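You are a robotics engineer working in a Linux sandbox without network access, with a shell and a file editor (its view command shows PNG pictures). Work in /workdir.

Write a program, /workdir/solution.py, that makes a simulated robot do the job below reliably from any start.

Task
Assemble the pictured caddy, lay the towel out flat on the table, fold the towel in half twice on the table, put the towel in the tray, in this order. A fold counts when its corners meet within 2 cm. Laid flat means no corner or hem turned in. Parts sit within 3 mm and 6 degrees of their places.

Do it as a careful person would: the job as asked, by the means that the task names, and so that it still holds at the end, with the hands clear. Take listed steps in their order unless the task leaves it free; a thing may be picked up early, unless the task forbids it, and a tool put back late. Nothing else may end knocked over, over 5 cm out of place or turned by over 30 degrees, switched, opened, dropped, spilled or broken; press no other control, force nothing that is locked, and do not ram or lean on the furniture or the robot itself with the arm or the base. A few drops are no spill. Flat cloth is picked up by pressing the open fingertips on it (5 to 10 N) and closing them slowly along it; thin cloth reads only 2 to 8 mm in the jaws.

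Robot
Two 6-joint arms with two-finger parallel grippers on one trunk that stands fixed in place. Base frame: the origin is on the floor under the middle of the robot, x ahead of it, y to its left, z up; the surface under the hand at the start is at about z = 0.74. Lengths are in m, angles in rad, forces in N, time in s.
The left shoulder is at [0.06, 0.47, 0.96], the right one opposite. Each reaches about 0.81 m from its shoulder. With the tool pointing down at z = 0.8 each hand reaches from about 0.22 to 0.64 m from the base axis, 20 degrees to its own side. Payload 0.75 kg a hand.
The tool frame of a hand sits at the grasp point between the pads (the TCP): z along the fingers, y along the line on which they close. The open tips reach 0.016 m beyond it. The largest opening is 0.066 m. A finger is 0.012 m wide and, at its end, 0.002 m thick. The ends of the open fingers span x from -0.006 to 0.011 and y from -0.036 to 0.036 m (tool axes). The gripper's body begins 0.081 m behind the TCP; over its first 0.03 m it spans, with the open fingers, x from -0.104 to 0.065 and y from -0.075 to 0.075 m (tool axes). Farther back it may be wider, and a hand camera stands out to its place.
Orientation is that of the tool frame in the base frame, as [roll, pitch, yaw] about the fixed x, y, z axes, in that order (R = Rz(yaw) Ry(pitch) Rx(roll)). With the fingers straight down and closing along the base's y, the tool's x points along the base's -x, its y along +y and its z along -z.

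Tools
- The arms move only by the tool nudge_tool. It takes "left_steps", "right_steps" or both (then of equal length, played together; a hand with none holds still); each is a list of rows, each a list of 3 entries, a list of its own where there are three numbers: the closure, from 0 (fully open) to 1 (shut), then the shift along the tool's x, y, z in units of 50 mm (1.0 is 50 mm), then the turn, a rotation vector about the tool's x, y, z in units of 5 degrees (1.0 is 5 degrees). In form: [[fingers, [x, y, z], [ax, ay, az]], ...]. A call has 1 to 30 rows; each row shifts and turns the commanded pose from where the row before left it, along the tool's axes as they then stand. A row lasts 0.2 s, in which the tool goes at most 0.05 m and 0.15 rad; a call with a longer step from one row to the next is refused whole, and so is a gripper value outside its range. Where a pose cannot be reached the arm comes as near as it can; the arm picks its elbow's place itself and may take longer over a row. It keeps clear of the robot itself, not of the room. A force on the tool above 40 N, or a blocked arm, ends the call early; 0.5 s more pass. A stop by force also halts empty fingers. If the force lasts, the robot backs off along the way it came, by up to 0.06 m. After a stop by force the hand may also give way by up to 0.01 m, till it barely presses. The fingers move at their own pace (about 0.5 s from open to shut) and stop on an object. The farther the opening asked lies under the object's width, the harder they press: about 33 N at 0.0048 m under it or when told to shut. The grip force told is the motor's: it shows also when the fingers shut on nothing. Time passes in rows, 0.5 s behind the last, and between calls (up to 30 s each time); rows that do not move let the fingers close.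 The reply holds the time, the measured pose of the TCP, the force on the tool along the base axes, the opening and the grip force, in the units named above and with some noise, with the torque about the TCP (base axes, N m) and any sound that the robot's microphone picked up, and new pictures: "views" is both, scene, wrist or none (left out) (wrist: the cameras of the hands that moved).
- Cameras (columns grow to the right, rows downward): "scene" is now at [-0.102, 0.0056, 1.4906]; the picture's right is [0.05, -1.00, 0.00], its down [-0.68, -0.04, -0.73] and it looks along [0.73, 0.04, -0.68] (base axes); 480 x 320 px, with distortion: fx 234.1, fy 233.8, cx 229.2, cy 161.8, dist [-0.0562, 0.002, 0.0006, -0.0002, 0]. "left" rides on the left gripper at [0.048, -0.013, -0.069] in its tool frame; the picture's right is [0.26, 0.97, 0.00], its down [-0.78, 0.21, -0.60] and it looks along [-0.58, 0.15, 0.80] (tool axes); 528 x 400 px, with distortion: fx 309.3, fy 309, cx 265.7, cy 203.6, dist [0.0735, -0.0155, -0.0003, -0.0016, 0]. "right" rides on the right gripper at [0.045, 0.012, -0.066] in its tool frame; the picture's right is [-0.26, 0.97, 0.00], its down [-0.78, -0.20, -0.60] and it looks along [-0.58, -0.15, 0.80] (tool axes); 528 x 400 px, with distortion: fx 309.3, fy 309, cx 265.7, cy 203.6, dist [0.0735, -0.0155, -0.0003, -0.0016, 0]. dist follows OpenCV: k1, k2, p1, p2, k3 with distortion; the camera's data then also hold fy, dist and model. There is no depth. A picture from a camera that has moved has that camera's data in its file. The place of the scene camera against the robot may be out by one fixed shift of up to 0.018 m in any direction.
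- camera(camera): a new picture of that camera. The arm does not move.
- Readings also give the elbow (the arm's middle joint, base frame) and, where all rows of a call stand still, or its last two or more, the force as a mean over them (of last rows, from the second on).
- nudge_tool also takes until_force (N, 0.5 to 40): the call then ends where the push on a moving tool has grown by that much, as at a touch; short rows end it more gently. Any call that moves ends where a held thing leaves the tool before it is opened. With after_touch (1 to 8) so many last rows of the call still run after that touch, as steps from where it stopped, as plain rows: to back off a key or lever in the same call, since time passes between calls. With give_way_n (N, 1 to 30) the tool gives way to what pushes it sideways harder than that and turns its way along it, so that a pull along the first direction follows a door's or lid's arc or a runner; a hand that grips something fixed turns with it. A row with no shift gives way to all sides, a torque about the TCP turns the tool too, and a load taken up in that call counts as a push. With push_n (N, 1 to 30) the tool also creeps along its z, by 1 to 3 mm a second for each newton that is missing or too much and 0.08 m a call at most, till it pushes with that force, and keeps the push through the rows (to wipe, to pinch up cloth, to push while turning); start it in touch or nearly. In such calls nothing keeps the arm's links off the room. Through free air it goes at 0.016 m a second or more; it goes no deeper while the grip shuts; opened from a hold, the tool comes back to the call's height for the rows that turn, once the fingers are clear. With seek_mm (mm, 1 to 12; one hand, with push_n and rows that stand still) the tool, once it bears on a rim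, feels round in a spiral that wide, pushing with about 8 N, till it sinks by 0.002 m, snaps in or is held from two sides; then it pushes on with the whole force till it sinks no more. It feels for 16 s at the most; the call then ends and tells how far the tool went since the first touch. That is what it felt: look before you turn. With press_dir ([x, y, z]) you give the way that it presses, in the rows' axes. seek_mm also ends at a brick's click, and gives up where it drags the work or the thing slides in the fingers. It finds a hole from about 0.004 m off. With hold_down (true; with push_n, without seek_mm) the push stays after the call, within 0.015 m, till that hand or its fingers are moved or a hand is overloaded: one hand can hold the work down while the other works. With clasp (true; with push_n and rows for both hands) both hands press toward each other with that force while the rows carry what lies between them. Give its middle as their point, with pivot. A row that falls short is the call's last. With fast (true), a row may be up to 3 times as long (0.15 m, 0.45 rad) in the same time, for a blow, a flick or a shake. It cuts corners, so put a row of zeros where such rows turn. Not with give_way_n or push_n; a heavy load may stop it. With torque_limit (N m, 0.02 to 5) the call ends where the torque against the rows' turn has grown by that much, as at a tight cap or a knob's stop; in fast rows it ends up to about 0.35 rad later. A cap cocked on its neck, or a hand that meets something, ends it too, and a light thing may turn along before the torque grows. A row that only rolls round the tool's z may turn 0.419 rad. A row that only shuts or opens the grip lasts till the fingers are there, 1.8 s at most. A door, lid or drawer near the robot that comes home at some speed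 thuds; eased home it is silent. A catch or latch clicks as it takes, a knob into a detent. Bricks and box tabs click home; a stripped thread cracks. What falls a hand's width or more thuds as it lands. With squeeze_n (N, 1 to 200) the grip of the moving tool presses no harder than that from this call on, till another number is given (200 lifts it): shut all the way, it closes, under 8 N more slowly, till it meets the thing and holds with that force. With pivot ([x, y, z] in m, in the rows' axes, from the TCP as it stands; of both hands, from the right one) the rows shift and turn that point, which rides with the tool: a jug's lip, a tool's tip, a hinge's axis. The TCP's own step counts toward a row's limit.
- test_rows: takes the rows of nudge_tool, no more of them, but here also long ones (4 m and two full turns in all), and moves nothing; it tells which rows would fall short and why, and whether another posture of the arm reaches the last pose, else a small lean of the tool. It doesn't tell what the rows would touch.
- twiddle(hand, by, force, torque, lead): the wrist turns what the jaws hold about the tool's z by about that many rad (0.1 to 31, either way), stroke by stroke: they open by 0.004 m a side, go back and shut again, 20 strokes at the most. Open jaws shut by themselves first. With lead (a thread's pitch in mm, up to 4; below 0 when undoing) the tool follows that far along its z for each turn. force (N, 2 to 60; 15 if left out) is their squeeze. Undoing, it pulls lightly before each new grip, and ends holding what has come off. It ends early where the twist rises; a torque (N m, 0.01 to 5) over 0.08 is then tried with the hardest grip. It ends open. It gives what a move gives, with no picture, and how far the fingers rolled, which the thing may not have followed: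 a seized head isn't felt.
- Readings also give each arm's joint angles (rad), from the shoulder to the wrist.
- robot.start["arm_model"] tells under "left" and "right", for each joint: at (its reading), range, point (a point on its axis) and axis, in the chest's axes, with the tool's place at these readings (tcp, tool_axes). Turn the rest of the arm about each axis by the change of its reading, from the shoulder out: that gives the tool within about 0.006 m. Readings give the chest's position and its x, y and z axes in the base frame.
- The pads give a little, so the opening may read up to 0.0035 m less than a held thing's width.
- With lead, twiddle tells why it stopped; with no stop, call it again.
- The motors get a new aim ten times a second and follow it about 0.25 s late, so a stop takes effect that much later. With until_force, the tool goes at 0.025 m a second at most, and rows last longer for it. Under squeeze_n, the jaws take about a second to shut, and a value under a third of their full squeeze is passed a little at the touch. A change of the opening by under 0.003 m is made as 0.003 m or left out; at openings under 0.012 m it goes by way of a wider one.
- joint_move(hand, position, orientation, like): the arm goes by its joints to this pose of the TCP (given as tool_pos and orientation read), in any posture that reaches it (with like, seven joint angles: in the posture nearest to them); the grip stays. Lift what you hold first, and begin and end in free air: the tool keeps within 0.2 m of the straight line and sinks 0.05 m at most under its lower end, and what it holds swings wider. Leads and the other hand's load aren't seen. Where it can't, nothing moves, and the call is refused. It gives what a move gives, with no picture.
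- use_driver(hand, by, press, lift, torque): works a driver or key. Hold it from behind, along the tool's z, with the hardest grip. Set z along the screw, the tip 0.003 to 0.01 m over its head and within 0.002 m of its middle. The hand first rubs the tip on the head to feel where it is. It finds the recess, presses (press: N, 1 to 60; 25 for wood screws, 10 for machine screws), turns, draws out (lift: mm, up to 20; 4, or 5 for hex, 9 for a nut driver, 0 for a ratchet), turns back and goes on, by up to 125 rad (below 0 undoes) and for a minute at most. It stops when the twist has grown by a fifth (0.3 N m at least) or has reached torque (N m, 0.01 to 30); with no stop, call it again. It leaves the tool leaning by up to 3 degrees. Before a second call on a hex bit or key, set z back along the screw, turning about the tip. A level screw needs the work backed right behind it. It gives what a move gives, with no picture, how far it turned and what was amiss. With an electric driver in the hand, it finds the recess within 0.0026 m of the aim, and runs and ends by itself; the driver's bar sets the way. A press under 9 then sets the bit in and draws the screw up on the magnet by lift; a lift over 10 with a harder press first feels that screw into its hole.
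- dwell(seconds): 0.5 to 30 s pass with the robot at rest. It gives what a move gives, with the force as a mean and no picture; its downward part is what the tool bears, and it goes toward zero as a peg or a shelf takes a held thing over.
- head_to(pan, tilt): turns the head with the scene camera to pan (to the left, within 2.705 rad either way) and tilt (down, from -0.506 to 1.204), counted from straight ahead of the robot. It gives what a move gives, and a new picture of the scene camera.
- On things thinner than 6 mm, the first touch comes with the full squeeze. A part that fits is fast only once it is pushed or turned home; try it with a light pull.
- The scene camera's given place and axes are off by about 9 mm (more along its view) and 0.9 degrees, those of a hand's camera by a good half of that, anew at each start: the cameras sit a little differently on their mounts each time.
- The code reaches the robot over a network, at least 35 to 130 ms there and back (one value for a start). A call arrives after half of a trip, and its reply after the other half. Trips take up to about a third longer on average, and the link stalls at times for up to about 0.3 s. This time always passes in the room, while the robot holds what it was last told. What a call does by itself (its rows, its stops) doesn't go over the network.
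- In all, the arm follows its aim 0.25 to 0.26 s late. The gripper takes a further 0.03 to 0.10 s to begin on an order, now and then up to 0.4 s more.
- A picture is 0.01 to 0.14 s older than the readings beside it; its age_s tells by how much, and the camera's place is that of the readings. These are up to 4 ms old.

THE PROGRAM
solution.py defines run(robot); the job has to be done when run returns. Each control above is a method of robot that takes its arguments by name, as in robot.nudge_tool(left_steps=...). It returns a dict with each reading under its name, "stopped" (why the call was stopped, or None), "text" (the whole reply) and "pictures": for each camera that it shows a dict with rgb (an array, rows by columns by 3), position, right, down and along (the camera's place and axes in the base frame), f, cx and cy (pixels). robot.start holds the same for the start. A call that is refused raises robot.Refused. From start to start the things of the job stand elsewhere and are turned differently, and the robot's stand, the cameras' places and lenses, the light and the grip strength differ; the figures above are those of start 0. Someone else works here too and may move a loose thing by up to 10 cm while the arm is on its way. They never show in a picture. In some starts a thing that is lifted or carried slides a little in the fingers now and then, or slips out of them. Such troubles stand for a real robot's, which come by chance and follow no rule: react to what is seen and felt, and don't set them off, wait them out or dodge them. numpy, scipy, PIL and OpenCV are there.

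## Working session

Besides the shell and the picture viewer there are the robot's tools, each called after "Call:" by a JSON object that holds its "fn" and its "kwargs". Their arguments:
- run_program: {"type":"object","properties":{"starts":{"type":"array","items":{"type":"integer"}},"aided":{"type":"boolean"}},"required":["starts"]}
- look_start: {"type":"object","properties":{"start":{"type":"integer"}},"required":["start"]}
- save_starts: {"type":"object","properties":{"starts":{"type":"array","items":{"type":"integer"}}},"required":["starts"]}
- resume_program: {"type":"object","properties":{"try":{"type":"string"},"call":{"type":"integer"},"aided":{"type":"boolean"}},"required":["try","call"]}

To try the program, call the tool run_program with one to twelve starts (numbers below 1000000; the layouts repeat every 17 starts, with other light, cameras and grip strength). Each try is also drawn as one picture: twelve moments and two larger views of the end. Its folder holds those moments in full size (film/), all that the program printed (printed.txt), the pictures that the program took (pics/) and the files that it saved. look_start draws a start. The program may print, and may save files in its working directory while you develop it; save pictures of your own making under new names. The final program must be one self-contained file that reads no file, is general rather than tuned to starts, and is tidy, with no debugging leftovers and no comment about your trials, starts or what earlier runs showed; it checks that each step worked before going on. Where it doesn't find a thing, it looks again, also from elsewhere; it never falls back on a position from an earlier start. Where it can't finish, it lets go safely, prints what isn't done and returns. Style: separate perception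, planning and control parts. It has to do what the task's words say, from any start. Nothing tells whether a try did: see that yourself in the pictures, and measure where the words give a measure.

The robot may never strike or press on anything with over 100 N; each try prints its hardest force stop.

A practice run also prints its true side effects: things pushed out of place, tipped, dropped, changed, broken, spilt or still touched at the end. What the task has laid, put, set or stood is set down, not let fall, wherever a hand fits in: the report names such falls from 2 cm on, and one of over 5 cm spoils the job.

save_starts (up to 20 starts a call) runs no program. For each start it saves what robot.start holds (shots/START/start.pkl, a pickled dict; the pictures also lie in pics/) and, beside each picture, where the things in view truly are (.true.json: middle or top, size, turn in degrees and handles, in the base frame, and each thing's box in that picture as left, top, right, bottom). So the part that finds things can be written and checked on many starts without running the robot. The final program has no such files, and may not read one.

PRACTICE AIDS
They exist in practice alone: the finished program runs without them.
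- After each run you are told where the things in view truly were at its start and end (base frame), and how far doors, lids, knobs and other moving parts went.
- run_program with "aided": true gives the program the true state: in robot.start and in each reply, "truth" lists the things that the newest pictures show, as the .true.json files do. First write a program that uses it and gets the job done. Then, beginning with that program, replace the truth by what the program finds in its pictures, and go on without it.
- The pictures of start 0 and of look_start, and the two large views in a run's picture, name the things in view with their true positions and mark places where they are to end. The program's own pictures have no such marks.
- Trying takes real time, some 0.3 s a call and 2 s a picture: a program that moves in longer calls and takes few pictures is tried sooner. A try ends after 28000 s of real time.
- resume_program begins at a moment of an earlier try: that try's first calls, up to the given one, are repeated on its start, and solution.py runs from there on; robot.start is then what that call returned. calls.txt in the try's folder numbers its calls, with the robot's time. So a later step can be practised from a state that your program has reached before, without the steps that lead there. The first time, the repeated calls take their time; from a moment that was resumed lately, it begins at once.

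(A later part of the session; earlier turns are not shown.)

```bash
cd /workdir; cat dev/exp/w10.py dev/exp/y1.py dev/ex.py dev/cw.py dev/fake.py; diff /tmp/src_054/54_towel.py src/54_towel.py | head -330
```

```text
after(Folding,'slide_tray',lambda r,s,g:note('  tray at',mm(s.place.tray.place),round(s.place.tray.yaw,2),'goal',mm(g)))
def closeups(s,arm,places,tag):
    try:
        for p in places: s.look_down(arm,[p]); note('  closeup #',W.rig.robot.n,tag)
    except Failure as e: note('no closeup',e)
    W.rest(arm)
def inward(sh,idx,by=.03): return [sh.corners[i]+by*1.4*unit(sh.corners.mean(0)-sh.corners[i]) for i in idx]
def _advance(s,sheet,step,size):
    for _ in range(3):
        try: step(sheet)
        except Failure as failure: report(failure); s.let_go()
        before,sheet=sheet,Sheet(s.survey()); spread('DONE '+step.__name__)
        if sheet.measures(*size,.045):
            if step.__name__!='turn_packet': closeups(s,s.left,inward(sheet,(3,2)) if step.__name__=='fold_sheet' else inward(sheet,(2,))+[sheet.corners.mean(0)],step.__name__)
            return sheet
        if not sheet.measures(*before.sides[:2]): break
    raise Failure('the towel does not lie as it should')
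Folding.advance=_advance
def _tray(r,s,sh):
    W.rest(*s.arms); corners(W,'tray'); spread('TRAY'); note('  local',mm(apply(inverse(W.tray.pose()),truec())))
    closeups(s,s.right,[W.tray.place,truec().mean(0)],'tray')
after(Folding,'put_in_tray',_tray)
FL=[0]
after(Spreading,'fling_flat',lambda *a:FL.__setitem__(0,FL[0]+1))
_flat=Sheet.flat
Sheet.flat=property(lambda s:(note('  strict',_flat.fget(s)),_flat.fget(s) or FL[0]>=2 and s.measures(TOWEL_LENGTH,TOWEL_WIDTH,.026) or FL[0]>=4 and s.measures(TOWEL_LENGTH,TOWEL_WIDTH,.04))[1])
def _laid(r,s,**k):
    spread('FLAT'); FL[0]=1; closeups(s,s.left,inward(Sheet(r),(0,3,2,1),.02),'flat')
after(Spreading,'lay_flat',_laid)
@guarded
def run(robot):
    global BITES,SMALL_BITE,WIDE_BITE
    rig,w=setup(robot); note('began',time.strftime('%H:%M:%S'))
    LIMIT[1]=2400; inset=.036 if w.number in (1,2,6,10,15,22) else .027
    SMALL_BITE,WIDE_BITE=[b._replace(insets=(inset,inset)) for b in (SMALL_BITE,WIDE_BITE)]; BITES=(WIDE_BITE,WIDE_BITE,SMALL_BITE,PLEAT)
    note('variant',BITES[0])
    for _ in range(5):
        try: put_towel_away(w); spread('END')
        except Failure as e: report(e)
def closeups(s,arm,places,tag):
    try:
        for p in places: s.look_down(arm,[p]); note('  closeup #',W.rig.robot.n,tag)
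    except Failure as e: note('no closeup',e)
    W.rest(arm)
def inward(sh,idx,by=.03): return [sh.corners[i]+by*1.4*unit(sh.corners.mean(0)-sh.corners[i]) for i in idx]
@guarded
def run(robot):
    rig,w=setup(robot); note('began',time.strftime('%H:%M:%S')); F=Folding(w); LIMIT[1]=540
    sheet=Sheet(F.survey()); F.fold_sheet(sheet); sheet=Sheet(F.survey()); spread('DONE fold_sheet'); closeups(F,F.left,inward(sheet,(0,1)),'fold_sheet')
    if max(v[1] for v in pairs().values())>30 or len(pairs())<2: return
    sheet=F.turn_strip(sheet); F.fold_strip(sheet); sheet=Sheet(F.survey()); spread('DONE fold_strip'); closeups(F,F.left,inward(sheet,(3,)),'fold_strip')
    F.move_tray(F.handy_place()); F.put_in_tray(sheet); F.survey(); spread('TRAY'); note('  local',mm(apply(inverse(W.tray.pose()),truec())))
    closeups(F,F.right,[W.tray.place,truec().mean(0)],'tray')
def tc(w): w.rig.look(); return apply(w.toMine,w.rig.robot.truth['towel']['own_corners'])
def slide(rig,moves,z,press=0,speed=.04):
    ms=[]; P={}
    for a,(p,q,ax) in moves.items():
        P[a]=T=pinch_pose(a.model,[(cost,p,way) for cost,way in swerves(ax,1.2)],TABLE+z)
        ms.append(a.plan().goto(shifted(T,.04*UP),opening=0.0).line(T,.05).wait(1,press=press).wait(1))
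    rig.play(*ms)
    note('   down',[(mm(a.tips-[0,0,TABLE]),float(a.read('mean force')[2])) for a in moves])
    rig.play(*[a.plan().line(shifted(P[a],point(q-p,0)),speed) for a,(p,q,ax) in moves.items()])
    note('   end',[(mm(a.tips-[0,0,TABLE]),float(a.read('ft_force')[2])) for a in moves])
    rig.play(*[a.plan().wait(1,press=0).shift(.06*UP,opening=.03) for a in moves])
def peek(a,target,off,roll=None):
    for r in ([roll] if roll is not None else [0,.5,-.5,1,-1,1.5,-1.5,2,-2]):
        T=gaze(a.camera.pose(),target+off,target,r)
        if comfortable(a.model.solve(T)): return a.rig.play(a.plan().goto(T,opening=a.opening and OPENING),look=True)[0]
    note('no peek')
TN={'soap grid':'soap grid','cup':'brush cup','soap':'olive soap','brush':'pot brush'}
def cmpb(name,frame,shape,b):
    t=W.rig.robot.truth.get(name)
    if not t: return '%s c%.2f'%(name.split()[-1][:4],b.clarity)
    mid=shape.middle*[1,1,0]+[0,0,.01] if shape is GRID else shape.middle
    y=np.degrees(wrap(bearing(frame[:3,0])-np.radians(t['yaw']),np.pi))
    return '%s c%.2f %s t%.0f/%d'%(name.split()[-1][:4],b.clarity,mm(apply(frame,mid)-apply(W.toMine,t['centre'])),np.degrees(np.arccos(min(1,frame[2,2]))),t['tilt'])+(' y%.1f'%y if shape in (CADDY,GRID,SOAP) else '')
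def seat_truth(part):
    T=W.rig.robot.truth; c,t=T.get('sink caddy'),T.get(TN[part.name])
    if not c or not t: return ''
    d=rot_z(-np.radians(c['yaw']))@(np.array(t['centre'])-c['centre'])-part.seat[:3,3]*[1,1,0]
    return 'TRUE %s foot %d tilt %d'%(np.round(d[:2]*1000,1).tolist(),round(t['foot_top_z'][0]*1000-740),t['tilt'])+('' if part.is_round else ' yaw %d'%round(wrap(t['yaw']-c['yaw'],180)))
after(Assembly,'survey',lambda r,s,*a:note('survey #',W.rig.robot.n,cmpb('sink caddy',s.caddy.pose(),CADDY,s.caddy),*[cmpb(TN[p.name],b.pose(),p.shape,b) for p,b in s.bodies.items()]))
after(Assembly,'track',lambda b,s,p,v,sp:note(' track #',W.rig.robot.n,cmpb(TN[p.name],b.pose(),p.shape,b)))
after(Assembly,'pick_up',lambda r,s,p,h,f:(setattr(s,'H',h),note(' picked #',W.rig.robot.n,'w',s.arm.width,'pitch %.1f'%np.arctan2(h.frame[0,2],-h.frame[2,2]))))
def _load(r,s,p,v):
    d=s.load.pose()@inverse(s.H.frame); g=s.H.height*UP
    note(' load #',W.rig.robot.n,cmpb(TN[p.name],s.arm.tool@s.load.pose(),p.shape,s.load),'inhand',mm(apply(s.load.pose(),g)-apply(s.H.frame,g)),np.degrees(turn_vector(d[:3,:3])).round().astype(int).tolist())
after(Assembly,'check_load',_load)
def _sits(r,p,f):
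    note('SITS #',W.rig.robot.n,'t',round(W.rig.reading['t']),p.name,np.round((apply(f,p.shape.middle)-apply(p.seat,p.shape.middle))*1000,1).tolist(),'a%.1f'%np.degrees(r[1]),seat_truth(p))
after(Part,'misplacement',_sits)
after(Assembly,'examine',lambda r,s,p:note(' examine #',W.rig.robot.n,cmpb(TN[p.name],s.bodies[p].pose(),p.shape,s.bodies[p])))
def _ref(b,views,g,*a):
    if b.shape is CADDY and len(views)<2: note('  cad',len(views),cmpb('sink caddy',b.pose(),CADDY,b),b.shown)
after(globals(),'refine',_ref)
after(Assembly,'insert',lambda r,s,p,g:note(' in #',W.rig.robot.n,np.round(1000*(s.arm.tool@s.load.pose()-s.caddy.pose()@p.seat)[:3,3],1).tolist(),'F',s.arm.read('ft_force').tolist()))
# kinematic dry run: a robot that reaches every command exactly, to test planning code without the simulator
from d import *
import lib
OLD=Arm.joints,Arm.width,Arm.read
def dry(run,call=None):
    Arm.joints,Arm.width,Arm.read=OLD
    rig,V,T=load(run); w=rig.w; J={a:resting_posture(a.side) for a in (rig.left,rig.right)}
    Arm.joints=property(lambda s:J[s]); Arm.width=property(lambda s:max(.002,s.opening)); Arm.read=lambda s,n:np.array([0,0,20.])
    def play(*ms,look=False,**o):
        for m in ms:
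            Q=np.array([s[0] for s in m.steps]); jump=np.abs(np.diff(Q,axis=0)).max()
            if jump>(.6 if o.get('fast') else .3): print('   jump',m.arm.side,round(jump,2),(i:=np.abs(np.diff(Q,axis=0)).max(1).argmax()),len(Q),Q[i].round(2),Q[i+1].round(2),fingertips(m.arm.model.tool(Q[i])))
            J[m.arm],m.arm.opening,m.arm.press=m.steps[-1]
        rig.time+=max(len(m.steps) for m in ms)*.2+1
        return [None]*len(ms)
    def grip(arms,op,rows,**o):
        for a in arms: a.opening=op
    rig.play=play; rig.grip=grip; rig.time=0; rig.J=J; rig.look=lambda:None
    return rig,w
class Rect:
    "stands for an outline: a rectangle"
    def __init__(s,c): s.c=np.array(c)[:,:2]; s.poly=np.float32(s.c*1000)
    def border(s,inner,inward):
        P=inner[:2]+np.arange(.02,-.07,-.001)[:,None]*heading(inward)[:2]; k=[i for i,p in enumerate(P) if cv2.pointPolygonTest(s.poly,tuple(p*1000),False)>0]
        return P[k[-1]] if k else inner[:2]
    def corner(s,near,*a): return s.c[np.linalg.norm(s.c-near[:2],axis=1).argmin()]
    area=.1
def sheet(lane,a0,a1,c0,c1):
    class S: pass
    s=S(); s.corners=np.array([lane.at(*p)[:2] for p in ((a0,c1),(a0,c0),(a1,c0),(a1,c1))]); s.yaw=lane.yaw; s.sides=np.array([c1-c0,a1-a0]*2); s.axis=lane.yaw+np.pi/2*(c1-c0>a1-a0); s.outline=Rect(s.corners); return s
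def rect(lane,a0,c0,deep,wide,yaw=0):
    s=sheet(lane,0,deep,0,wide); o=lane.at(a0,c0)[:2]; s.corners=o+(s.corners-lane.at(0,0)[:2])@rot_z(yaw)[:2,:2].T; s.yaw+=yaw; s.axis+=yaw; s.outline=Rect(s.corners); return s
if __name__=='__main__':
    for n in (sys.argv[1:] or (0,1,2,3,4,5,8,16)):
        rig,w=dry(sorted(glob.glob(f'/workdir/runs/0[2-4]?_start{n}'))[-1].split('/')[-1]); S=Spreading(w); F=Folding(w); L,R=rig.left,rig.right; lane=S.lane; print('==',n)
        cur=[None]; Arm.width=property(lambda s:max(.0045,s.opening))
        def closely(s,poses):
            rig.play(*[a.plan().swing(backed_off(a.model,T,.12),.25,opening=OPENING) for a,T in poses.items()]); return [cur[0]]*len(poses)
        TowelHands.look_closely=closely; lib.Outline=lambda *a:None; lib.far_corners=lambda o,g,y:g+[0,.02]; lib.left_out=lambda *a:False; Arm.look=lambda s:None; lib.Sheet=lambda o:rect(lane,*(lane.local(R.tips)-[.03,.047]),.468,.165,0); TowelHands.outline=TowelHands.survey=lambda s:cur[0]
        lib.Hem=lambda o,y:type('H',(),{'corners':o.c[:2].copy()})
        if not hasattr(lib,'_so'):
            lib._so=lib.smooth_out
            def so(rig,arms,o): print('      wipe',[next((way for way in (WIPE, 0.018, 0.01,0) if feasible(wiping, arm, way * o)), None) for arm in arms]); lib._so(rig,arms,o)
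            lib.smooth_out=so
        def step(name,f):
            t=rig.time
            try: f(); print('  ',name,'ok',round(rig.time-t),[(lane.local(a.tips).round(3).tolist(),round(np.degrees(np.arccos(min(1,-a.tool[2,2]))))) for a in (L,R)])
            except Failure as e: print('  ',name,'FAIL',e)
        def rest():
            w.rest(L,R); L.opening=R.opening=OPENING
        s=sheet(lane,.06,.3,0,.468); cur[0]=s.outline
        step('side',lambda:S.take_near_side(s.outline,HEM_BITES)); step('fling',lambda:S.fling_flat(S.hang(True))); rest()
        S.take_near_side(s.outline,HEM_BITES); step('hem',lambda:S.turn_hem_in(S.hang(False))); rest()
        step('slide',lambda:S.slide_corner(L,lane.at(.004,.49))); rest(); step('slideR',lambda:S.slide_corner(R,lane.at(.004,0))); rest()
        for a in (R,): rig.play(a.plan().swing(a.plan().reach(point(w.tray.place,TABLE+.03)+[-.08,.07,0],pointing_down(0)),opening=0)); step('laydown',lambda:S.lay_down(a)); rest()
        s=sheet(lane,.045,.375,0,.468); cur[0]=s.outline; step('fold1',lambda:F.fold_sheet(s)); rest()
        s=sheet(lane,.045,.21,0,.468); step('turn',lambda:F.turn_strip(s))
        c=lane.local(R.tips)[1]-.047
        a0=lane.local(R.tips)[0]-.03; rest(); s=rect(lane,a0,c,.468,.165,.05); cur[0]=s.outline; step('fold2',lambda:F.fold_strip(s))
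        far=lane.local(R.tips)[0]; s=sheet(lane,far-.234,far,c,c+.165); rest(); cur[0]=s.outline; home=w.tray.place; g=F.handy_place()
        print('    tray',home.round(3),round(w.tray.yaw,2),'shift',(g-home).round(3),'gap',round(min(lane.local(s.corners[1])[1]-lane.local(p+g-home)[1] for p in apply(w.tray.pose(),TRAY.solids[0])),3))
        def moved(s): rest(); w.tray=Body(TRAY,pose(rot_z(w.tray.yaw),G[0]))
        G=[g]; Folding.survey=moved; step('trayL',lambda:F.move_tray(g)); G=[home]; step('trayR',lambda:F.move_tray(home)); G=[g]; F.move_tray(g); del Folding.survey
        step('tray',lambda:F.put_in_tray(s)); print('     in tray',[apply(inverse(w.tray.pose()),a.tips).round(3) for a in (L,R)]); rest()
7a8
> FLAP = 0.024   # how much of two edges stands up between the fingers
9c10,11
< BITES = (WIDE_BITE, WIDE_BITE, SMALL_BITE, PLEAT)  # for one layer, in the order in which they are tried
---
> TIP_BITES = (SMALL_BITE, WIDE_BITE, WIDE_BITE, PLEAT)  # in the order in which they are tried
> HEM_BITES = (WIDE_BITE, WIDE_BITE, SMALL_BITE, PLEAT)
13c15
< OUTWARD, RIGHTWARD, LEFTWARD = (-np.pi / 2, np.pi / 2), (np.pi / 2, np.pi / 2), (-np.pi / 2, -np.pi / 2)
---
> OUTWARD, RIGHTWARD = (-np.pi / 2, np.pi / 2), (np.pi / 2, np.pi / 2)
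19c21
<     return lean * (facing == LEFTWARD), lean * (facing == RIGHTWARD)
---
>     return lean * (facing == OUTWARD), lean
62,63c64,65
<     def edge_pinch(self, arm, outline, lines, bite, **limits):
<         """The pose for a bite at the cloth's edge on one of some lines (cost, place on the cloth, heading into it)."""
---
>     def edge_pinch(self, arm, outline, inner, inward, swerve, bite, **limits):
>         """The pose for a bite at the cloth's edge, on a line through a place on the cloth that heads into it."""
65,69c67,70
<         for cost, inner, axis in lines:
<             for more, way in swerves(axis, 0.6):
<                 fingers = outline.border(inner, way) + np.outer([bite.outer, bite.outer + bite.opening], heading(way)[:2])
<                 if self.place.bare(fingers, 0.018).all():
<                     options.append((cost + more, fingers.mean(0), way))
---
>         for cost, way in swerves(inward, swerve):
>             fingers = outline.border(inner, way) + np.outer([bite.outer, bite.outer + bite.opening], heading(way)[:2])
>             if self.place.bare(fingers, 0.018).all():
>                 options.append((cost, fingers.mean(0), way))
72,80c73,74
<     def tip_pinch(self, arm, tip, outline, bite=WIDE_BITE):
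<         """The pose for a bite at a flank of a tip, rather at the one that leads to what the other hand
<         holds. A corner itself would keep the crease."""
<         other, lines = self.arms[1 - self.arms.index(arm)], []
<         for flank in tip.flanks:
<             inward = bearing(flank) + np.pi / 2 * np.sign(wrap(tip.inward - bearing(flank)))
<             cost = -other.holds * flank @ unit(other.tips[:2] - tip.place)
<             lines.append((cost, tip.place + 0.04 * flank + 0.017 * heading(inward)[:2], inward))
<         return self.edge_pinch(arm, outline, lines, bite)
---
>     def tip_pinch(self, arm, tip, outline, bite=SMALL_BITE):
>         return self.edge_pinch(arm, outline, tip.inside(0.024), tip.inward, 1.5, bite)
84c78
<         for bite in BITES:
---
>         for bite in TIP_BITES:
92,93c86,87
<     def side_pinch(self, arm, outline, corners, bite):
<         """The pose for a bite at this arm's end of the side between a left and a right corner."""
---
>     def side_pinch(self, arm, outline, corners, bite, far=False):
>         """The pose for a bite at this arm's end of the near or far side, between its left and its right corner."""
95c89
<         inner = corners[index] + 0.017 * heading(yaw)[:2] + bite.insets[index] * unit(corners[1 - index] - corners[index])
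---
>         inner = corners[index] + 0.017 * heading(yaw + np.pi * far)[:2] + bite.insets[index] * unit(corners[1 - index] - corners[index])
< truncated lines 220-241 >
...elf.look_closely({arm: self.side_pinch(arm, outlines[arm], corners, bite) for arm in arms})))
---
>             outlines.update(zip(arms, self.look_closely({arm: self.side_pinch(arm, outlines[arm], corners, bite, far) for arm in arms})))
129,131c126,127
<                 corners[index] = outlines[self.arms[index]].corner(corners[index], yaw + np.pi, yaw + np.pi * (0.5 - index))
<                 taken[index] = bite.flap
<             pinch(self.rig, {arm: self.side_pinch(arm, outlines[arm], corners, bite) for arm in arms}, bite)
---
>                 corners[index] = outlines[self.arms[index]].corner(corners[index], outward, yaw + np.pi * (0.5 - index))
>             pinch(self.rig, {arm: self.side_pinch(arm, outlines[arm], corners, bite, far) for arm in arms}, bite)
134,135c130,132
<                 return corners, taken
<             smooth_out(self.rig, missed, -heading(yaw)) if any(arm.holds for arm in missed) else release(self.rig, missed)
---
>                 side = corners[0] - corners[1]
>                 return length(side), (corners.mean(0) - (self.left.tips + self.right.tips)[:2] / 2) @ unit(side)
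>             smooth_out(self.rig, missed, heading(outward)) if any(arm.holds for arm in missed) else release(self.rig, missed)
145c142
<         for arm, place, yaw, lean in zip(self.arms, pair, yaws, apart(self.span, self.facing)):
---
>         for arm, place, yaw, lean in zip(self.arms, pair, yaws, apart(length(pair[0] - pair[1]), self.facing)):
180a178,192
>     def hang(self, taut):
>         """Lifts the towel by the hem that is held. Unless that was taut when it was taken, the hands
>         part till it is. Returns the span at which to carry it."""
>         span = self.span - 0.003 if taut else min(self.span, 0.38)
>         above = self.along([(0.12, HANG + 0.04)], TOWEL_LENGTH / 2, span)[0]
>         lifted = [point(arm.tips + 0.3 * (place - arm.tips), TABLE + 0.16) for arm, place in zip(self.arms, above)]
>         self.carry_both([lifted, above], 0.2)
>         widest = self.lane.at(0.12, TOWEL_LENGTH / 2 - span / 2 + TOWEL_LENGTH - 0.03, HANG + 0.04)
>         for _ in range(0 if taut else 3):
>             with contextlib.suppress(Stopped):
>                 carry(self.rig, {self.left: [widest]}, 0.025, {self.left: [self.left.tool[:3, :3]]}, until_force=12)
>             if self.left.read("ft_force")[1] < -5 or length(self.left.tips - widest) < 0.01:
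>                 break
>         return max(span, self.span - 0.006)
> 
323,334d334
<     def hang(self):
<         """Lifts the towel by the hem that is held and parts the hands till that is taut. Returns
<         the span at which to carry it."""
<         span = min(self.span, 0.38)
<         above = self.along([(0.12, HANG + 0.04)], TOWEL_LENGTH / 2, span)[0]
<         lifted = [point(arm.tips + 0.3 * (place - arm.tips), TABLE + 0.16) for arm, place in zip(self.arms, above)]
<         self.carry_both([lifted, above], 0.2)
<         widest = self.lane.at(0.12, TOWEL_LENGTH / 2 - span / 2 + TOWEL_LENGTH - 0.03, HANG + 0.04)
<         with contextlib.suppress(Stopped):
<             carry(self.rig, {self.left: [widest]}, 0.025, {self.left: [self.left.tool[:3, :3]]}, until_force=12)
<         return max(span, self.span - 0.006)
< 
363a364
>                 stuck = moves.count("turn") >= (2 if hem.length < 0.43 else 3) and not hem.neat or len(moves) == 7
366c367
<                 elif anew or not spread or mishaps > 1 or moves.count("turn") == 3 or len(moves) == 7:
---
>                 elif anew or not spread or mishaps > 1 or stuck:
370c371
<                     self.turn_hem_in(self.hang())
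---
>                     self.turn_hem_in(self.hang(False))
373,374c374,375
<                     self.take_side(outline, BITES)
<                     self.fling_flat(self.hang()) if moves[-1] == "fling" else self.turn_hem_in(self.hang())
---
>                     self.take_near_side(outline, HEM_BITES)
>                     (self.fling_flat if moves[-1] == "fling" else self.turn_hem_in)(self.hang(hem.neat))
386,387c387,409
<     def fold(self, outline, half, bites, facing, level):
<         """Lays the near side on the far one. Lifting the near side first draws the far one to where
---
>     def holds_on(self, corners, shift, span, depth):
>         """Places for both hands, so far ahead of a side, that bring the corners which they hold onto its corners."""
>         across = unit(corners[0] - corners[1])
>         return corners.mean(0) + np.outer([span / 2 - shift, -span / 2 - shift], across) + depth * np.array([across[1], -across[0]])
> 
>     def fold_sheet(self, sheet):
>         """Lifts the towel by its near hem, trails half of it onto the table and lays the other half
>         back on that. This way the hem comes to lie just as it was taken."""
>         _, shift = self.take_near_side(sheet.outline, [PLEAT] * 3)
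>         middle, span, depth = TOWEL_LENGTH / 2, self.hang(True), PLEAT.outer + PLEAT.opening
>         hang = TOWEL_WIDTH - depth
>         self.carry_both(self.along([(0.01, hang + 0.04)], middle, span), 0.2)
>         self.carry_both(self.along([(0.02, hang + 0.005), (0.1, hang - 0.055), (0.235, hang - 0.16)], middle, span))
>         outline = self.outline()
>         corners = np.array([outline.corner(corner, self.lane.yaw + np.pi, self.lane.yaw + side * np.pi / 2)
>                             for corner, side in zip(Hem(outline, self.lane.yaw).corners, (1, -1))])
>         pairs = [[point(place, TABLE + height) for place in self.holds_on(corners, shift, span, depth + ahead)]
>                  for ahead, height in ((0.065, 0.09), (0.01, 0.045), (-0.008, 0.022), (0.0, 0.006))]
>         self.carry_both(pairs, 0.1, dict.fromkeys((-2, -1), self.landing(pairs[-1])))
>         unpinch(self.rig, self.arms, -heading(self.lane.yaw), PLEAT.opening)
> 
>     def fold_strip(self, sheet):
>         """Lays the near end on the far one. Lifting the near end first draws the far one to where
389,392c411,412
<         corners, taken = self.take_side(outline, bites, facing)
<         tips, width = np.array([arm.tips[:2] for arm in self.arms]), length(corners[0] - corners[1])
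<         insets = (tips - corners) @ unit(corners[0] - corners[1])
<         middle, span = self.lane.local(tips.mean(0))[1], self.span - 0.002
---
>         width, shift = self.take_near_side(sheet.outline, [TWO_EDGES] * 3, RIGHTWARD)
>         half, middle, span = TOWEL_LENGTH / 2, self.lane.local((self.left.tips + self.right.tips) / 2)[1], self.span - 0.002
394c414
<         hands, lift = far - half - 0.02, 1.4 * half - taken.mean()
---
>         hands, lift = far - half - 0.02, 1.4 * half - FLAP
399,400c419,420
<             guesses = np.array(self.along([(far, 0)], middle - insets.mean(), width)[0])[:, :2]
<             if pairs := self.fold_end(views, guesses, insets, taken, level):
---
>             guesses = np.array(self.along([(far, 0)], middle + shift, width)[0])[:, :2]
>             if pairs := self.fold_end(views, guesses, shift, span):
403c423
<         raise Failure("the towel's far side did not come within reach")
---
>         raise Failure("the towel's far end did not come within reach")
405c425
<     def fold_end(self, views, guesses, insets, taken, level):
---
>     def fold_end(self, views, guesses, shift, span):
412,417c432,435
<             goals = far_corners(outlines, guesses, self.lane.yaw)
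<             across = unit(goals[0] - goals[1])
<             ahead = np.array([across[1], -across[0]])
<             goals += np.outer(insets, across) - np.outer(taken, ahead)
<             pairs = [[point(goal - back * ahead, level + height) for goal in goals] for back, height in ((0.025, 0.025), (0.0, 0.005))]
<             if self.landing(pairs[-1]) and self.landing(np.add(pairs[-1], point(0.6 * WIPE * ahead, 0))):
---
>             corners = far_corners(outlines, guesses, self.lane.yaw)
>             *pairs, wiped = [[point(place, TABLE + height) for place in self.holds_on(corners, shift, span, ahead - FLAP)]
>                              for ahead, height in ((-0.025, 0.03), (0.0, 0.01), (0.6 * WIPE, 0.01))]
>             if self.landing(pairs[-1]) and self.landing(wiped):
421,426d438
<     def fold_sheet(self, sheet):
<         self.fold(sheet.outline, TOWEL_WIDTH / 2, (SMALL_BITE, WIDE_BITE, WIDE_BITE), OUTWARD, TABLE + 0.002)
< 
<     def fold_strip(self, sheet):
<         self.fold(sheet.outline, TOWEL_LENGTH / 2, [TWO_EDGES] * 3, RIGHTWARD, TABLE + 0.005)
< 
457,464c469,470
<     def turn_packet(self, sheet):
<         """Turns the twice folded towel so that its open long side lies near the robot."""
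<         goal = self.lane.at(0.075, max(0.1, 0.085 - self.lane.frame[1, 3]))
<         angle = self.lane.yaw - np.pi / 2 - 0.08 - sheet.axis
<         self.turn_round(sheet, ([-0.08, 0.055], [0.045, -0.055]), goal, angle, (pointing_down(1.3), pointing_down(1.3, 0.5, 1.3)))
< 
<     def slide_tray(self, goal):
<         """Slides the tray sideways to a place, with the open fingers against its left wall."""
---
>     def move_tray(self, goal):
>         """Slides the tray to a place. The right hand grips its left wall in line with its middle."""
467c473
<             if abs(shift[1]) < 0.02:
---
>             if length(shift) < 0.02:
469,474c475,481
<             wall, way = apply(tray.pose(), [0, TRAY_SIZE[1] / 2, 0.012]), unit(shift)
<             start, end = wall - 0.022 * way, wall + shift - 0.008 * way
<             route = [start + 0.05 * UP, start, end, end - 0.012 * way, end - 0.012 * way + 0.05 * UP]
<             rotation = pointing_down(tray.yaw + np.pi / 2)
<             self.rig.play(self.right.plan().swing(self.right.plan().reach(route[0], rotation), 0.25, opening=OPENING))
<             carry(self.rig, {self.right: route[1:]}, 0.06, {self.right: [rotation] * 4})
---
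>             along = np.clip(0.12 * np.tan(tray.yaw + np.pi / 2 - bearing(shift)), -0.09, 0.09)
>             wall, rotation = apply(tray.pose(), [along, TRAY_SIZE[1] / 2 - 0.0015, 0.016]), pointing_down(tray.yaw)
>             self.rig.play(self.right.plan().swing(self.right.plan().reach(wall + 0.05 * UP, rotation), 0.25, opening=0.026).carry(wall, 4, rotation))
>             self.rig.grip([self.right], 0.0, 2)
>             with contextlib.suppress(Failure):
>                 carry(self.rig, {self.right: [self.right.tips + shift]}, 0.06, {self.right: [rotation]})
>             release(self.rig, [self.right], 0.018)
476a484,487
>     def over_tray(self, stations, span):
>         """Places for both hands at stations (ahead, height) of the tray."""
>         return [apply(self.place.tray.pose(), [[ahead, 0.008 + side * span / 2, height] for side in (1, -1)]) for ahead, height in stations]
> 
478,482c489,493
<         """The nearest place for the tray at which the left hand gets over its right half."""
<         self.facing, tray = LEFTWARD, self.place.tray.pose()
<         pair = apply(tray, [[-0.112, -0.04, 0.19], [0.088, -0.04, 0.19]])
<         shifts = np.outer(np.arange(0, 0.16, 0.01), [-0.1, 1, 0])
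<         return tray[:3, 3] + next((shift for shift in shifts if self.within_reach(pair + shift)), shifts[-1])
---
>         """The nearest place for the tray at which the left hand can lay the towel in it."""
>         self.facing, tray = OUTWARD, self.place.tray.place
>         pair, spare = self.over_tray([(0.075, 0.012)], 0.112)[0], max(self.lane.local(tray)[0] - TRAY_SIZE[0] / 2 - 0.015, 0)
>         shifts = [np.array([-min(0.6 * step, spare), step, 0]) for step in np.arange(0, 0.22, 0.01)]
>         return tray + next((shift for shift in shifts if feasible(self.landing, pair + shift)), shifts[-1])
485,488c496,499
<         """Lifts the folded towel by its open long side, turns it along the tray, swings its closed
<         side over to the tray's right wall and lays it down from there."""
<         self.take_side(sheet.outline, [FOUR_EDGES] * 3, LEFTWARD)
<         tray, span, height = self.place.tray.pose(), self.span - 0.002, TOWEL_WIDTH / 2 + 0.03
---
>         """Lifts the folded towel by its open far end and trails it into the tray."""
>         self.facing = OUTWARD
>         self.take_side(sheet.corners[[3, 2]], sheet.outline, [THICK_PLEAT] * 3, far=True)
>         span, hang = self.span - 0.002, TOWEL_LENGTH / 2 - THICK_PLEAT.outer - THICK_PLEAT.opening
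490,512c501,505
<         self.carry_both(self.along([(ahead + 0.025, 0.07), (ahead + 0.08, height)], middle, span), 0.1)
< 
<         def over(y, z):
<             """Places over the tray, as near to these as both hands get."""
<             pairs = ([apply(tray, [side * span / 2 - 0.012, each, z]) for side in (-1, 1)] for each in np.arange(y, y + 0.12, 0.005))
<             if (pair := next(filter(self.within_reach, pairs), None)) is None:
<                 raise Failure("the tray is out of reach")
<             return np.array(pair)
< 
<         far = over(-0.05, height)
<         start = far + 0.13 * tray[:3, 1]
<         self.carry_both(wheeling([arm.tips for arm in self.arms], start))
<         leaning = self.leaning((start + far) / 2)
<         self.carry_both([start], given={0: leaning})
<         self.carry_both([start, far, over(-0.05, height - 0.065), over(0.02, 0.06)], given=dict.fromkeys(range(4), leaning),
<                         rows=(3, 1, 1, 2), fast=True)
<         self.carry_both([over(0.045, 0.03), over(0.06, 0.012)], 0.1)
<         smooth_out(self.rig, self.arms, tray[:3, 1])
< 
<     def within_reach(self, pair):
<         yaw = bearing(pair[0] - pair[1]) - np.pi / 2
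<         postures = [reaching(arm.model, place, pointing_down(yaw + facing)) for arm, place, facing in zip(self.arms, pair, self.facing)]
<         return all(joints is not None and stretch(joints) < 0.59 and joints[4] > 0.3 for joints in postures)
---
>         self.carry_both(self.along([(ahead - 0.015, 0.07), (ahead - 0.09, hang + 0.06)], middle, span), 0.1)
>         self.carry_both(self.over_tray([(-0.12, hang + 0.06)], span), 0.1)
>         *pairs, opened = self.over_tray([(-0.11, hang + 0.015), (-0.04, hang - 0.045), (0.055, 0.04), (0.045, 0.014), (0.072, 0.012)], span)
>         self.carry_both(pairs, 0.1, dict.fromkeys((-2, -1), self.landing(opened)))
>         unpinch(self.rig, self.arms, self.place.tray.pose()[:3, 0], THICK_PLEAT.opening)
530c523
<         """Returns the sheet of the folded towel, which lies ready to be lifted."""
---
>         """Returns the sheet of the folded towel."""
533c526
<         return self.advance(self.advance(sheet, self.fold_strip, (short, long / 2)), self.turn_packet, (long / 2, short))
---
>         return self.advance(sheet, self.fold_strip, (short, long / 2))
539c532
<             self.slide_tray(self.handy_place())
---
>             self.move_tray(self.handy_place())
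545c538
<         self.slide_tray(home)
---
>         self.move_tray(home)
```

```bash
cd /workdir; cat src/50_task.py; diff /tmp/src_054/42_cloth.py src/42_cloth.py; diff /tmp/src_054/24_cloth.py src/24_cloth.py
```

```text
# ======================================================================================
# The task: getting to know the robot and the table
# ======================================================================================

def own_places(body, places):
    """Places on the table as seen from a body that stands on it."""
    return (places[..., :2] - body.place[:2]) @ rot_z(body.yaw)[:2, :2]


class Workplace:
    """What is known about the table, and the means to learn it."""

    def __init__(self, rig):
        self.rig = rig
        self.tray = self.near_edge = self.left_edge = self.leaflet = None
        rig.left.model.floor = rig.right.model.floor = self.floor

    def rest(self, *arms, **changes):
        away = [arm for arm in arms if np.abs(arm.joints - resting_posture(arm.side)).max() > 0.1]
        if away:
            self.rig.play(*[arm.plan().swing(resting_posture(arm.side), 0.3, **changes) for arm in away])

    def covers(self, places):
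        """Whether these places lie within the table's edges."""
        near, left = (own_places(edge, places)[..., 0] for edge in (self.near_edge, self.left_edge))
        return (near < -0.004) & (left < -0.007)

    def bare(self, places, margin=0.004):
        """Whether these places lie on the table, and by a margin beside the tray."""
        return self.covers(places) & ~self.in_tray(places, -margin)

    def in_tray(self, places, margin=0.0):
        return (np.abs(own_places(self.tray, places)) < TRAY_SIZE[:2] / 2 - margin).all(-1)

    def floor(self, places):
        """The heights that are safely above the table and the tray."""
        return TABLE + np.where(self.in_tray(places, -0.035), TRAY_SIZE[2] + 0.004, 0.012)

    def follow_tray(self, view):
        """Finds the tray anew if a view shows that it has been moved."""
        with contextlib.suppress(Failure):
            tray = spot_tray([view])
            fit([view], [tray], [8, 5, 3, 2])
            if tray.support > 0.6 and (length(tray.place - self.tray.place) > 0.02 or abs(wrap(tray.yaw - self.tray.yaw)) > 0.08):
                self.tray = tray

    def survey(self, arm, targets, low, high, count):
        postures = survey_postures(arm.model, arm.camera.pose(), targets, low, high, count)
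        views = [self.rig.play(arm.plan().swing(q), look=True)[0] for q in shortest_tour(arm.joints, postures)]
        self.rest(arm)
        return views

    def calibrate(self):
        """Learns the errors of both arms and all cameras, and where the fixed things stand."""
        self.rig.aim_head()
        for count in (9, 11, 13):
            with contextlib.suppress(Failure):
                return self.try_calibration(count)
        raise Failure("the tray and the table's edges were not found")

    def try_calibration(self, count):
        """Fits the fingers, the tray and the table's edges to so many views of each hand."""
        rig, fingers = self.rig, []
        models = rig.left.model, rig.right.model
        unknowns = [unknown for model in models for unknown in model.unknowns]
        for unknown in unknowns + [rig.camera.mount]:
            unknown.value[:] = 0
        for arm in (rig.left, rig.right):
            view = arm.look()
            fingers += [Finger(view, 1), Finger(view, -1)]
            fit([view], fingers[-2:], [40, 30, 20, 12, 6, 4, 3], calibrate=[arm.model.mount])
        self.rest(rig.left, rig.right)
        overview = rig.look()
        self.tray = tray = spot_tray([overview])
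        near, left = spot_table_edges([overview])
        middle, corner = tray.place, np.array([near.place[0] + 0.05, left.place[1] - 0.05, TABLE])
        views = self.survey(rig.left, [middle + [0, 0.03, 0], corner, middle + [-0.08, 0.08, 0]],
                            (0.22, middle[1] + 0.05, 0.99), (0.6, 0.45, 1.2), count)
        views += self.survey(rig.right, [middle, middle + [-0.08, -0.25, 0], middle + [-0.05, -0.12, 0]],
                             (0.25, middle[1] - 0.45, 0.99), (0.6, middle[1] + 0.05, 1.2), count)
        fit(views, [tray], [48, 40, 28], calibrate=[u for model in models for u in (model.offsets, model.stand)])
        fit(views, [tray] + fingers, [18, 10, 6], calibrate=unknowns)
        fit(views, [near, left], [36, 24, 16])
        fit(views, [tray, near, left] + fingers, [14, 9, 6, 4, 3, 2, 2], calibrate=unknowns)
        landmarks = [body.fixed() for body in (tray, near, left)]
        scan([overview], landmarks, rig.camera.mount, 20)
        fit([overview], landmarks, [3, 2, 2], calibrate=[rig.camera.mount])
        self.landmarks = landmarks
        if min(body.support for body in (tray, near, left)) < 0.65 or min(body.support for body in landmarks) < 0.45:
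            raise Failure("the views do not agree")
        self.near_edge, self.left_edge, self.leaflet = near, left, spot_leaflet(overview)
10,17c10,17
< # lowers that finger, the way that the hand goes as it shuts, the least that the jaws then read, how much
< # cloth they get, and how far from the left and the right end of a side the hands take it.
< Bite = collections.namedtuple("Bite", "opening outer tilt sweep thinnest flap insets")
< SMALL_BITE = Bite(0.03, -0.006, 0.08, 0.0, 0.001, 0.016, (0.03, 0.03))
< WIDE_BITE = Bite(0.038, -0.006, 0.06, 0.0, 0.001, 0.022, (0.03, 0.03))
< PLEAT = Bite(0.04, 0.012, 0.0, 0.0, 0.001, 0.03, (0.035, 0.035))
< TWO_EDGES = Bite(0.032, -0.006, 0.1, 0.02, 0.0019, 0.024, (0.015, 0.028))
< FOUR_EDGES = Bite(0.04, -0.006, 0.15, 0.024, 0.0034, 0.03, (0.017, 0.028))
---
> # lowers that finger, the way that the hand goes as it shuts, the least that the jaws then read, and how
> # far from the left and the right end of a side the hands take it.
> Bite = collections.namedtuple("Bite", "opening outer tilt sweep thinnest insets")
> SMALL_BITE = Bite(0.03, -0.006, 0.08, 0.0, 0.001, (0.03, 0.03))
> WIDE_BITE = Bite(0.038, -0.006, 0.06, 0.0, 0.001, (0.03, 0.03))
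> PLEAT = Bite(0.04, 0.018, 0.0, 0.0, 0.001, (0.035, 0.035))
> TWO_EDGES = Bite(0.032, -0.006, 0.1, 0.02, 0.0019, (0.028, 0.015))
> THICK_PLEAT = Bite(0.056, 0.018, 0.0, 0.0, 0.004, (0.028, 0.025))
20,25c20,22
< def press_down(rig, poses, opening, force=PINCH_FORCE):
<     """Sets the fingers of some arms down at their poses, till each bears on the table with a force."""
<     motions = []
<     for arm, tool in poses.items():
<         motion = arm.plan().line(shifted(tool, 0.025 * UP), opening=opening).line(shifted(tool, 0.002 * UP), 0.04)
<         motions.append(motion.wait(1, press=force + 3).wait(1))
---
> def bear(rig, motions, force):
>     """Ends the motions of some arms with each bearing on what it stands on with a force."""
>     motions = [motion.wait(1, press=force + 3).wait(1) for motion in motions]
34a32,37
> def press_down(rig, poses, opening, force=PINCH_FORCE):
>     """Sets the fingers of some arms down at their poses."""
>     bear(rig, [arm.plan().line(shifted(tool, 0.025 * UP), opening=opening).line(shifted(tool, 0.002 * UP), 0.04)
>                for arm, tool in poses.items()], force)
> 
> 
108a112,124
>     rig.grip(arms, OPENING, 1)
> 
> 
> def unpinch(rig, arms, outward, opening):
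>     """Undoes the pleats that some hands hold: they bear on them, and each outer finger draws its foot away."""
>     with contextlib.suppress(Failure):
>         bear(rig, [arm.plan() for arm in arms], 3.0)
>         motions = []
>         for arm in arms:
>             arm.opening, way = arm.width, arm.tool[:3, 1] * np.sign(arm.tool[:3, 1] @ outward)
>             motions.append(arm.plan().shift(way * (opening - arm.width) / 2, rows=7, opening=opening).wait(1).wait(1, press=0))
>         rig.play(*motions)
>     release(rig, arms, opening)
54c54,56
<         self.flanks = [line[1] for line in lines]
---
> 
>     def inside(self, depth):
>         return self.place + depth * heading(self.inward)[:2]
```

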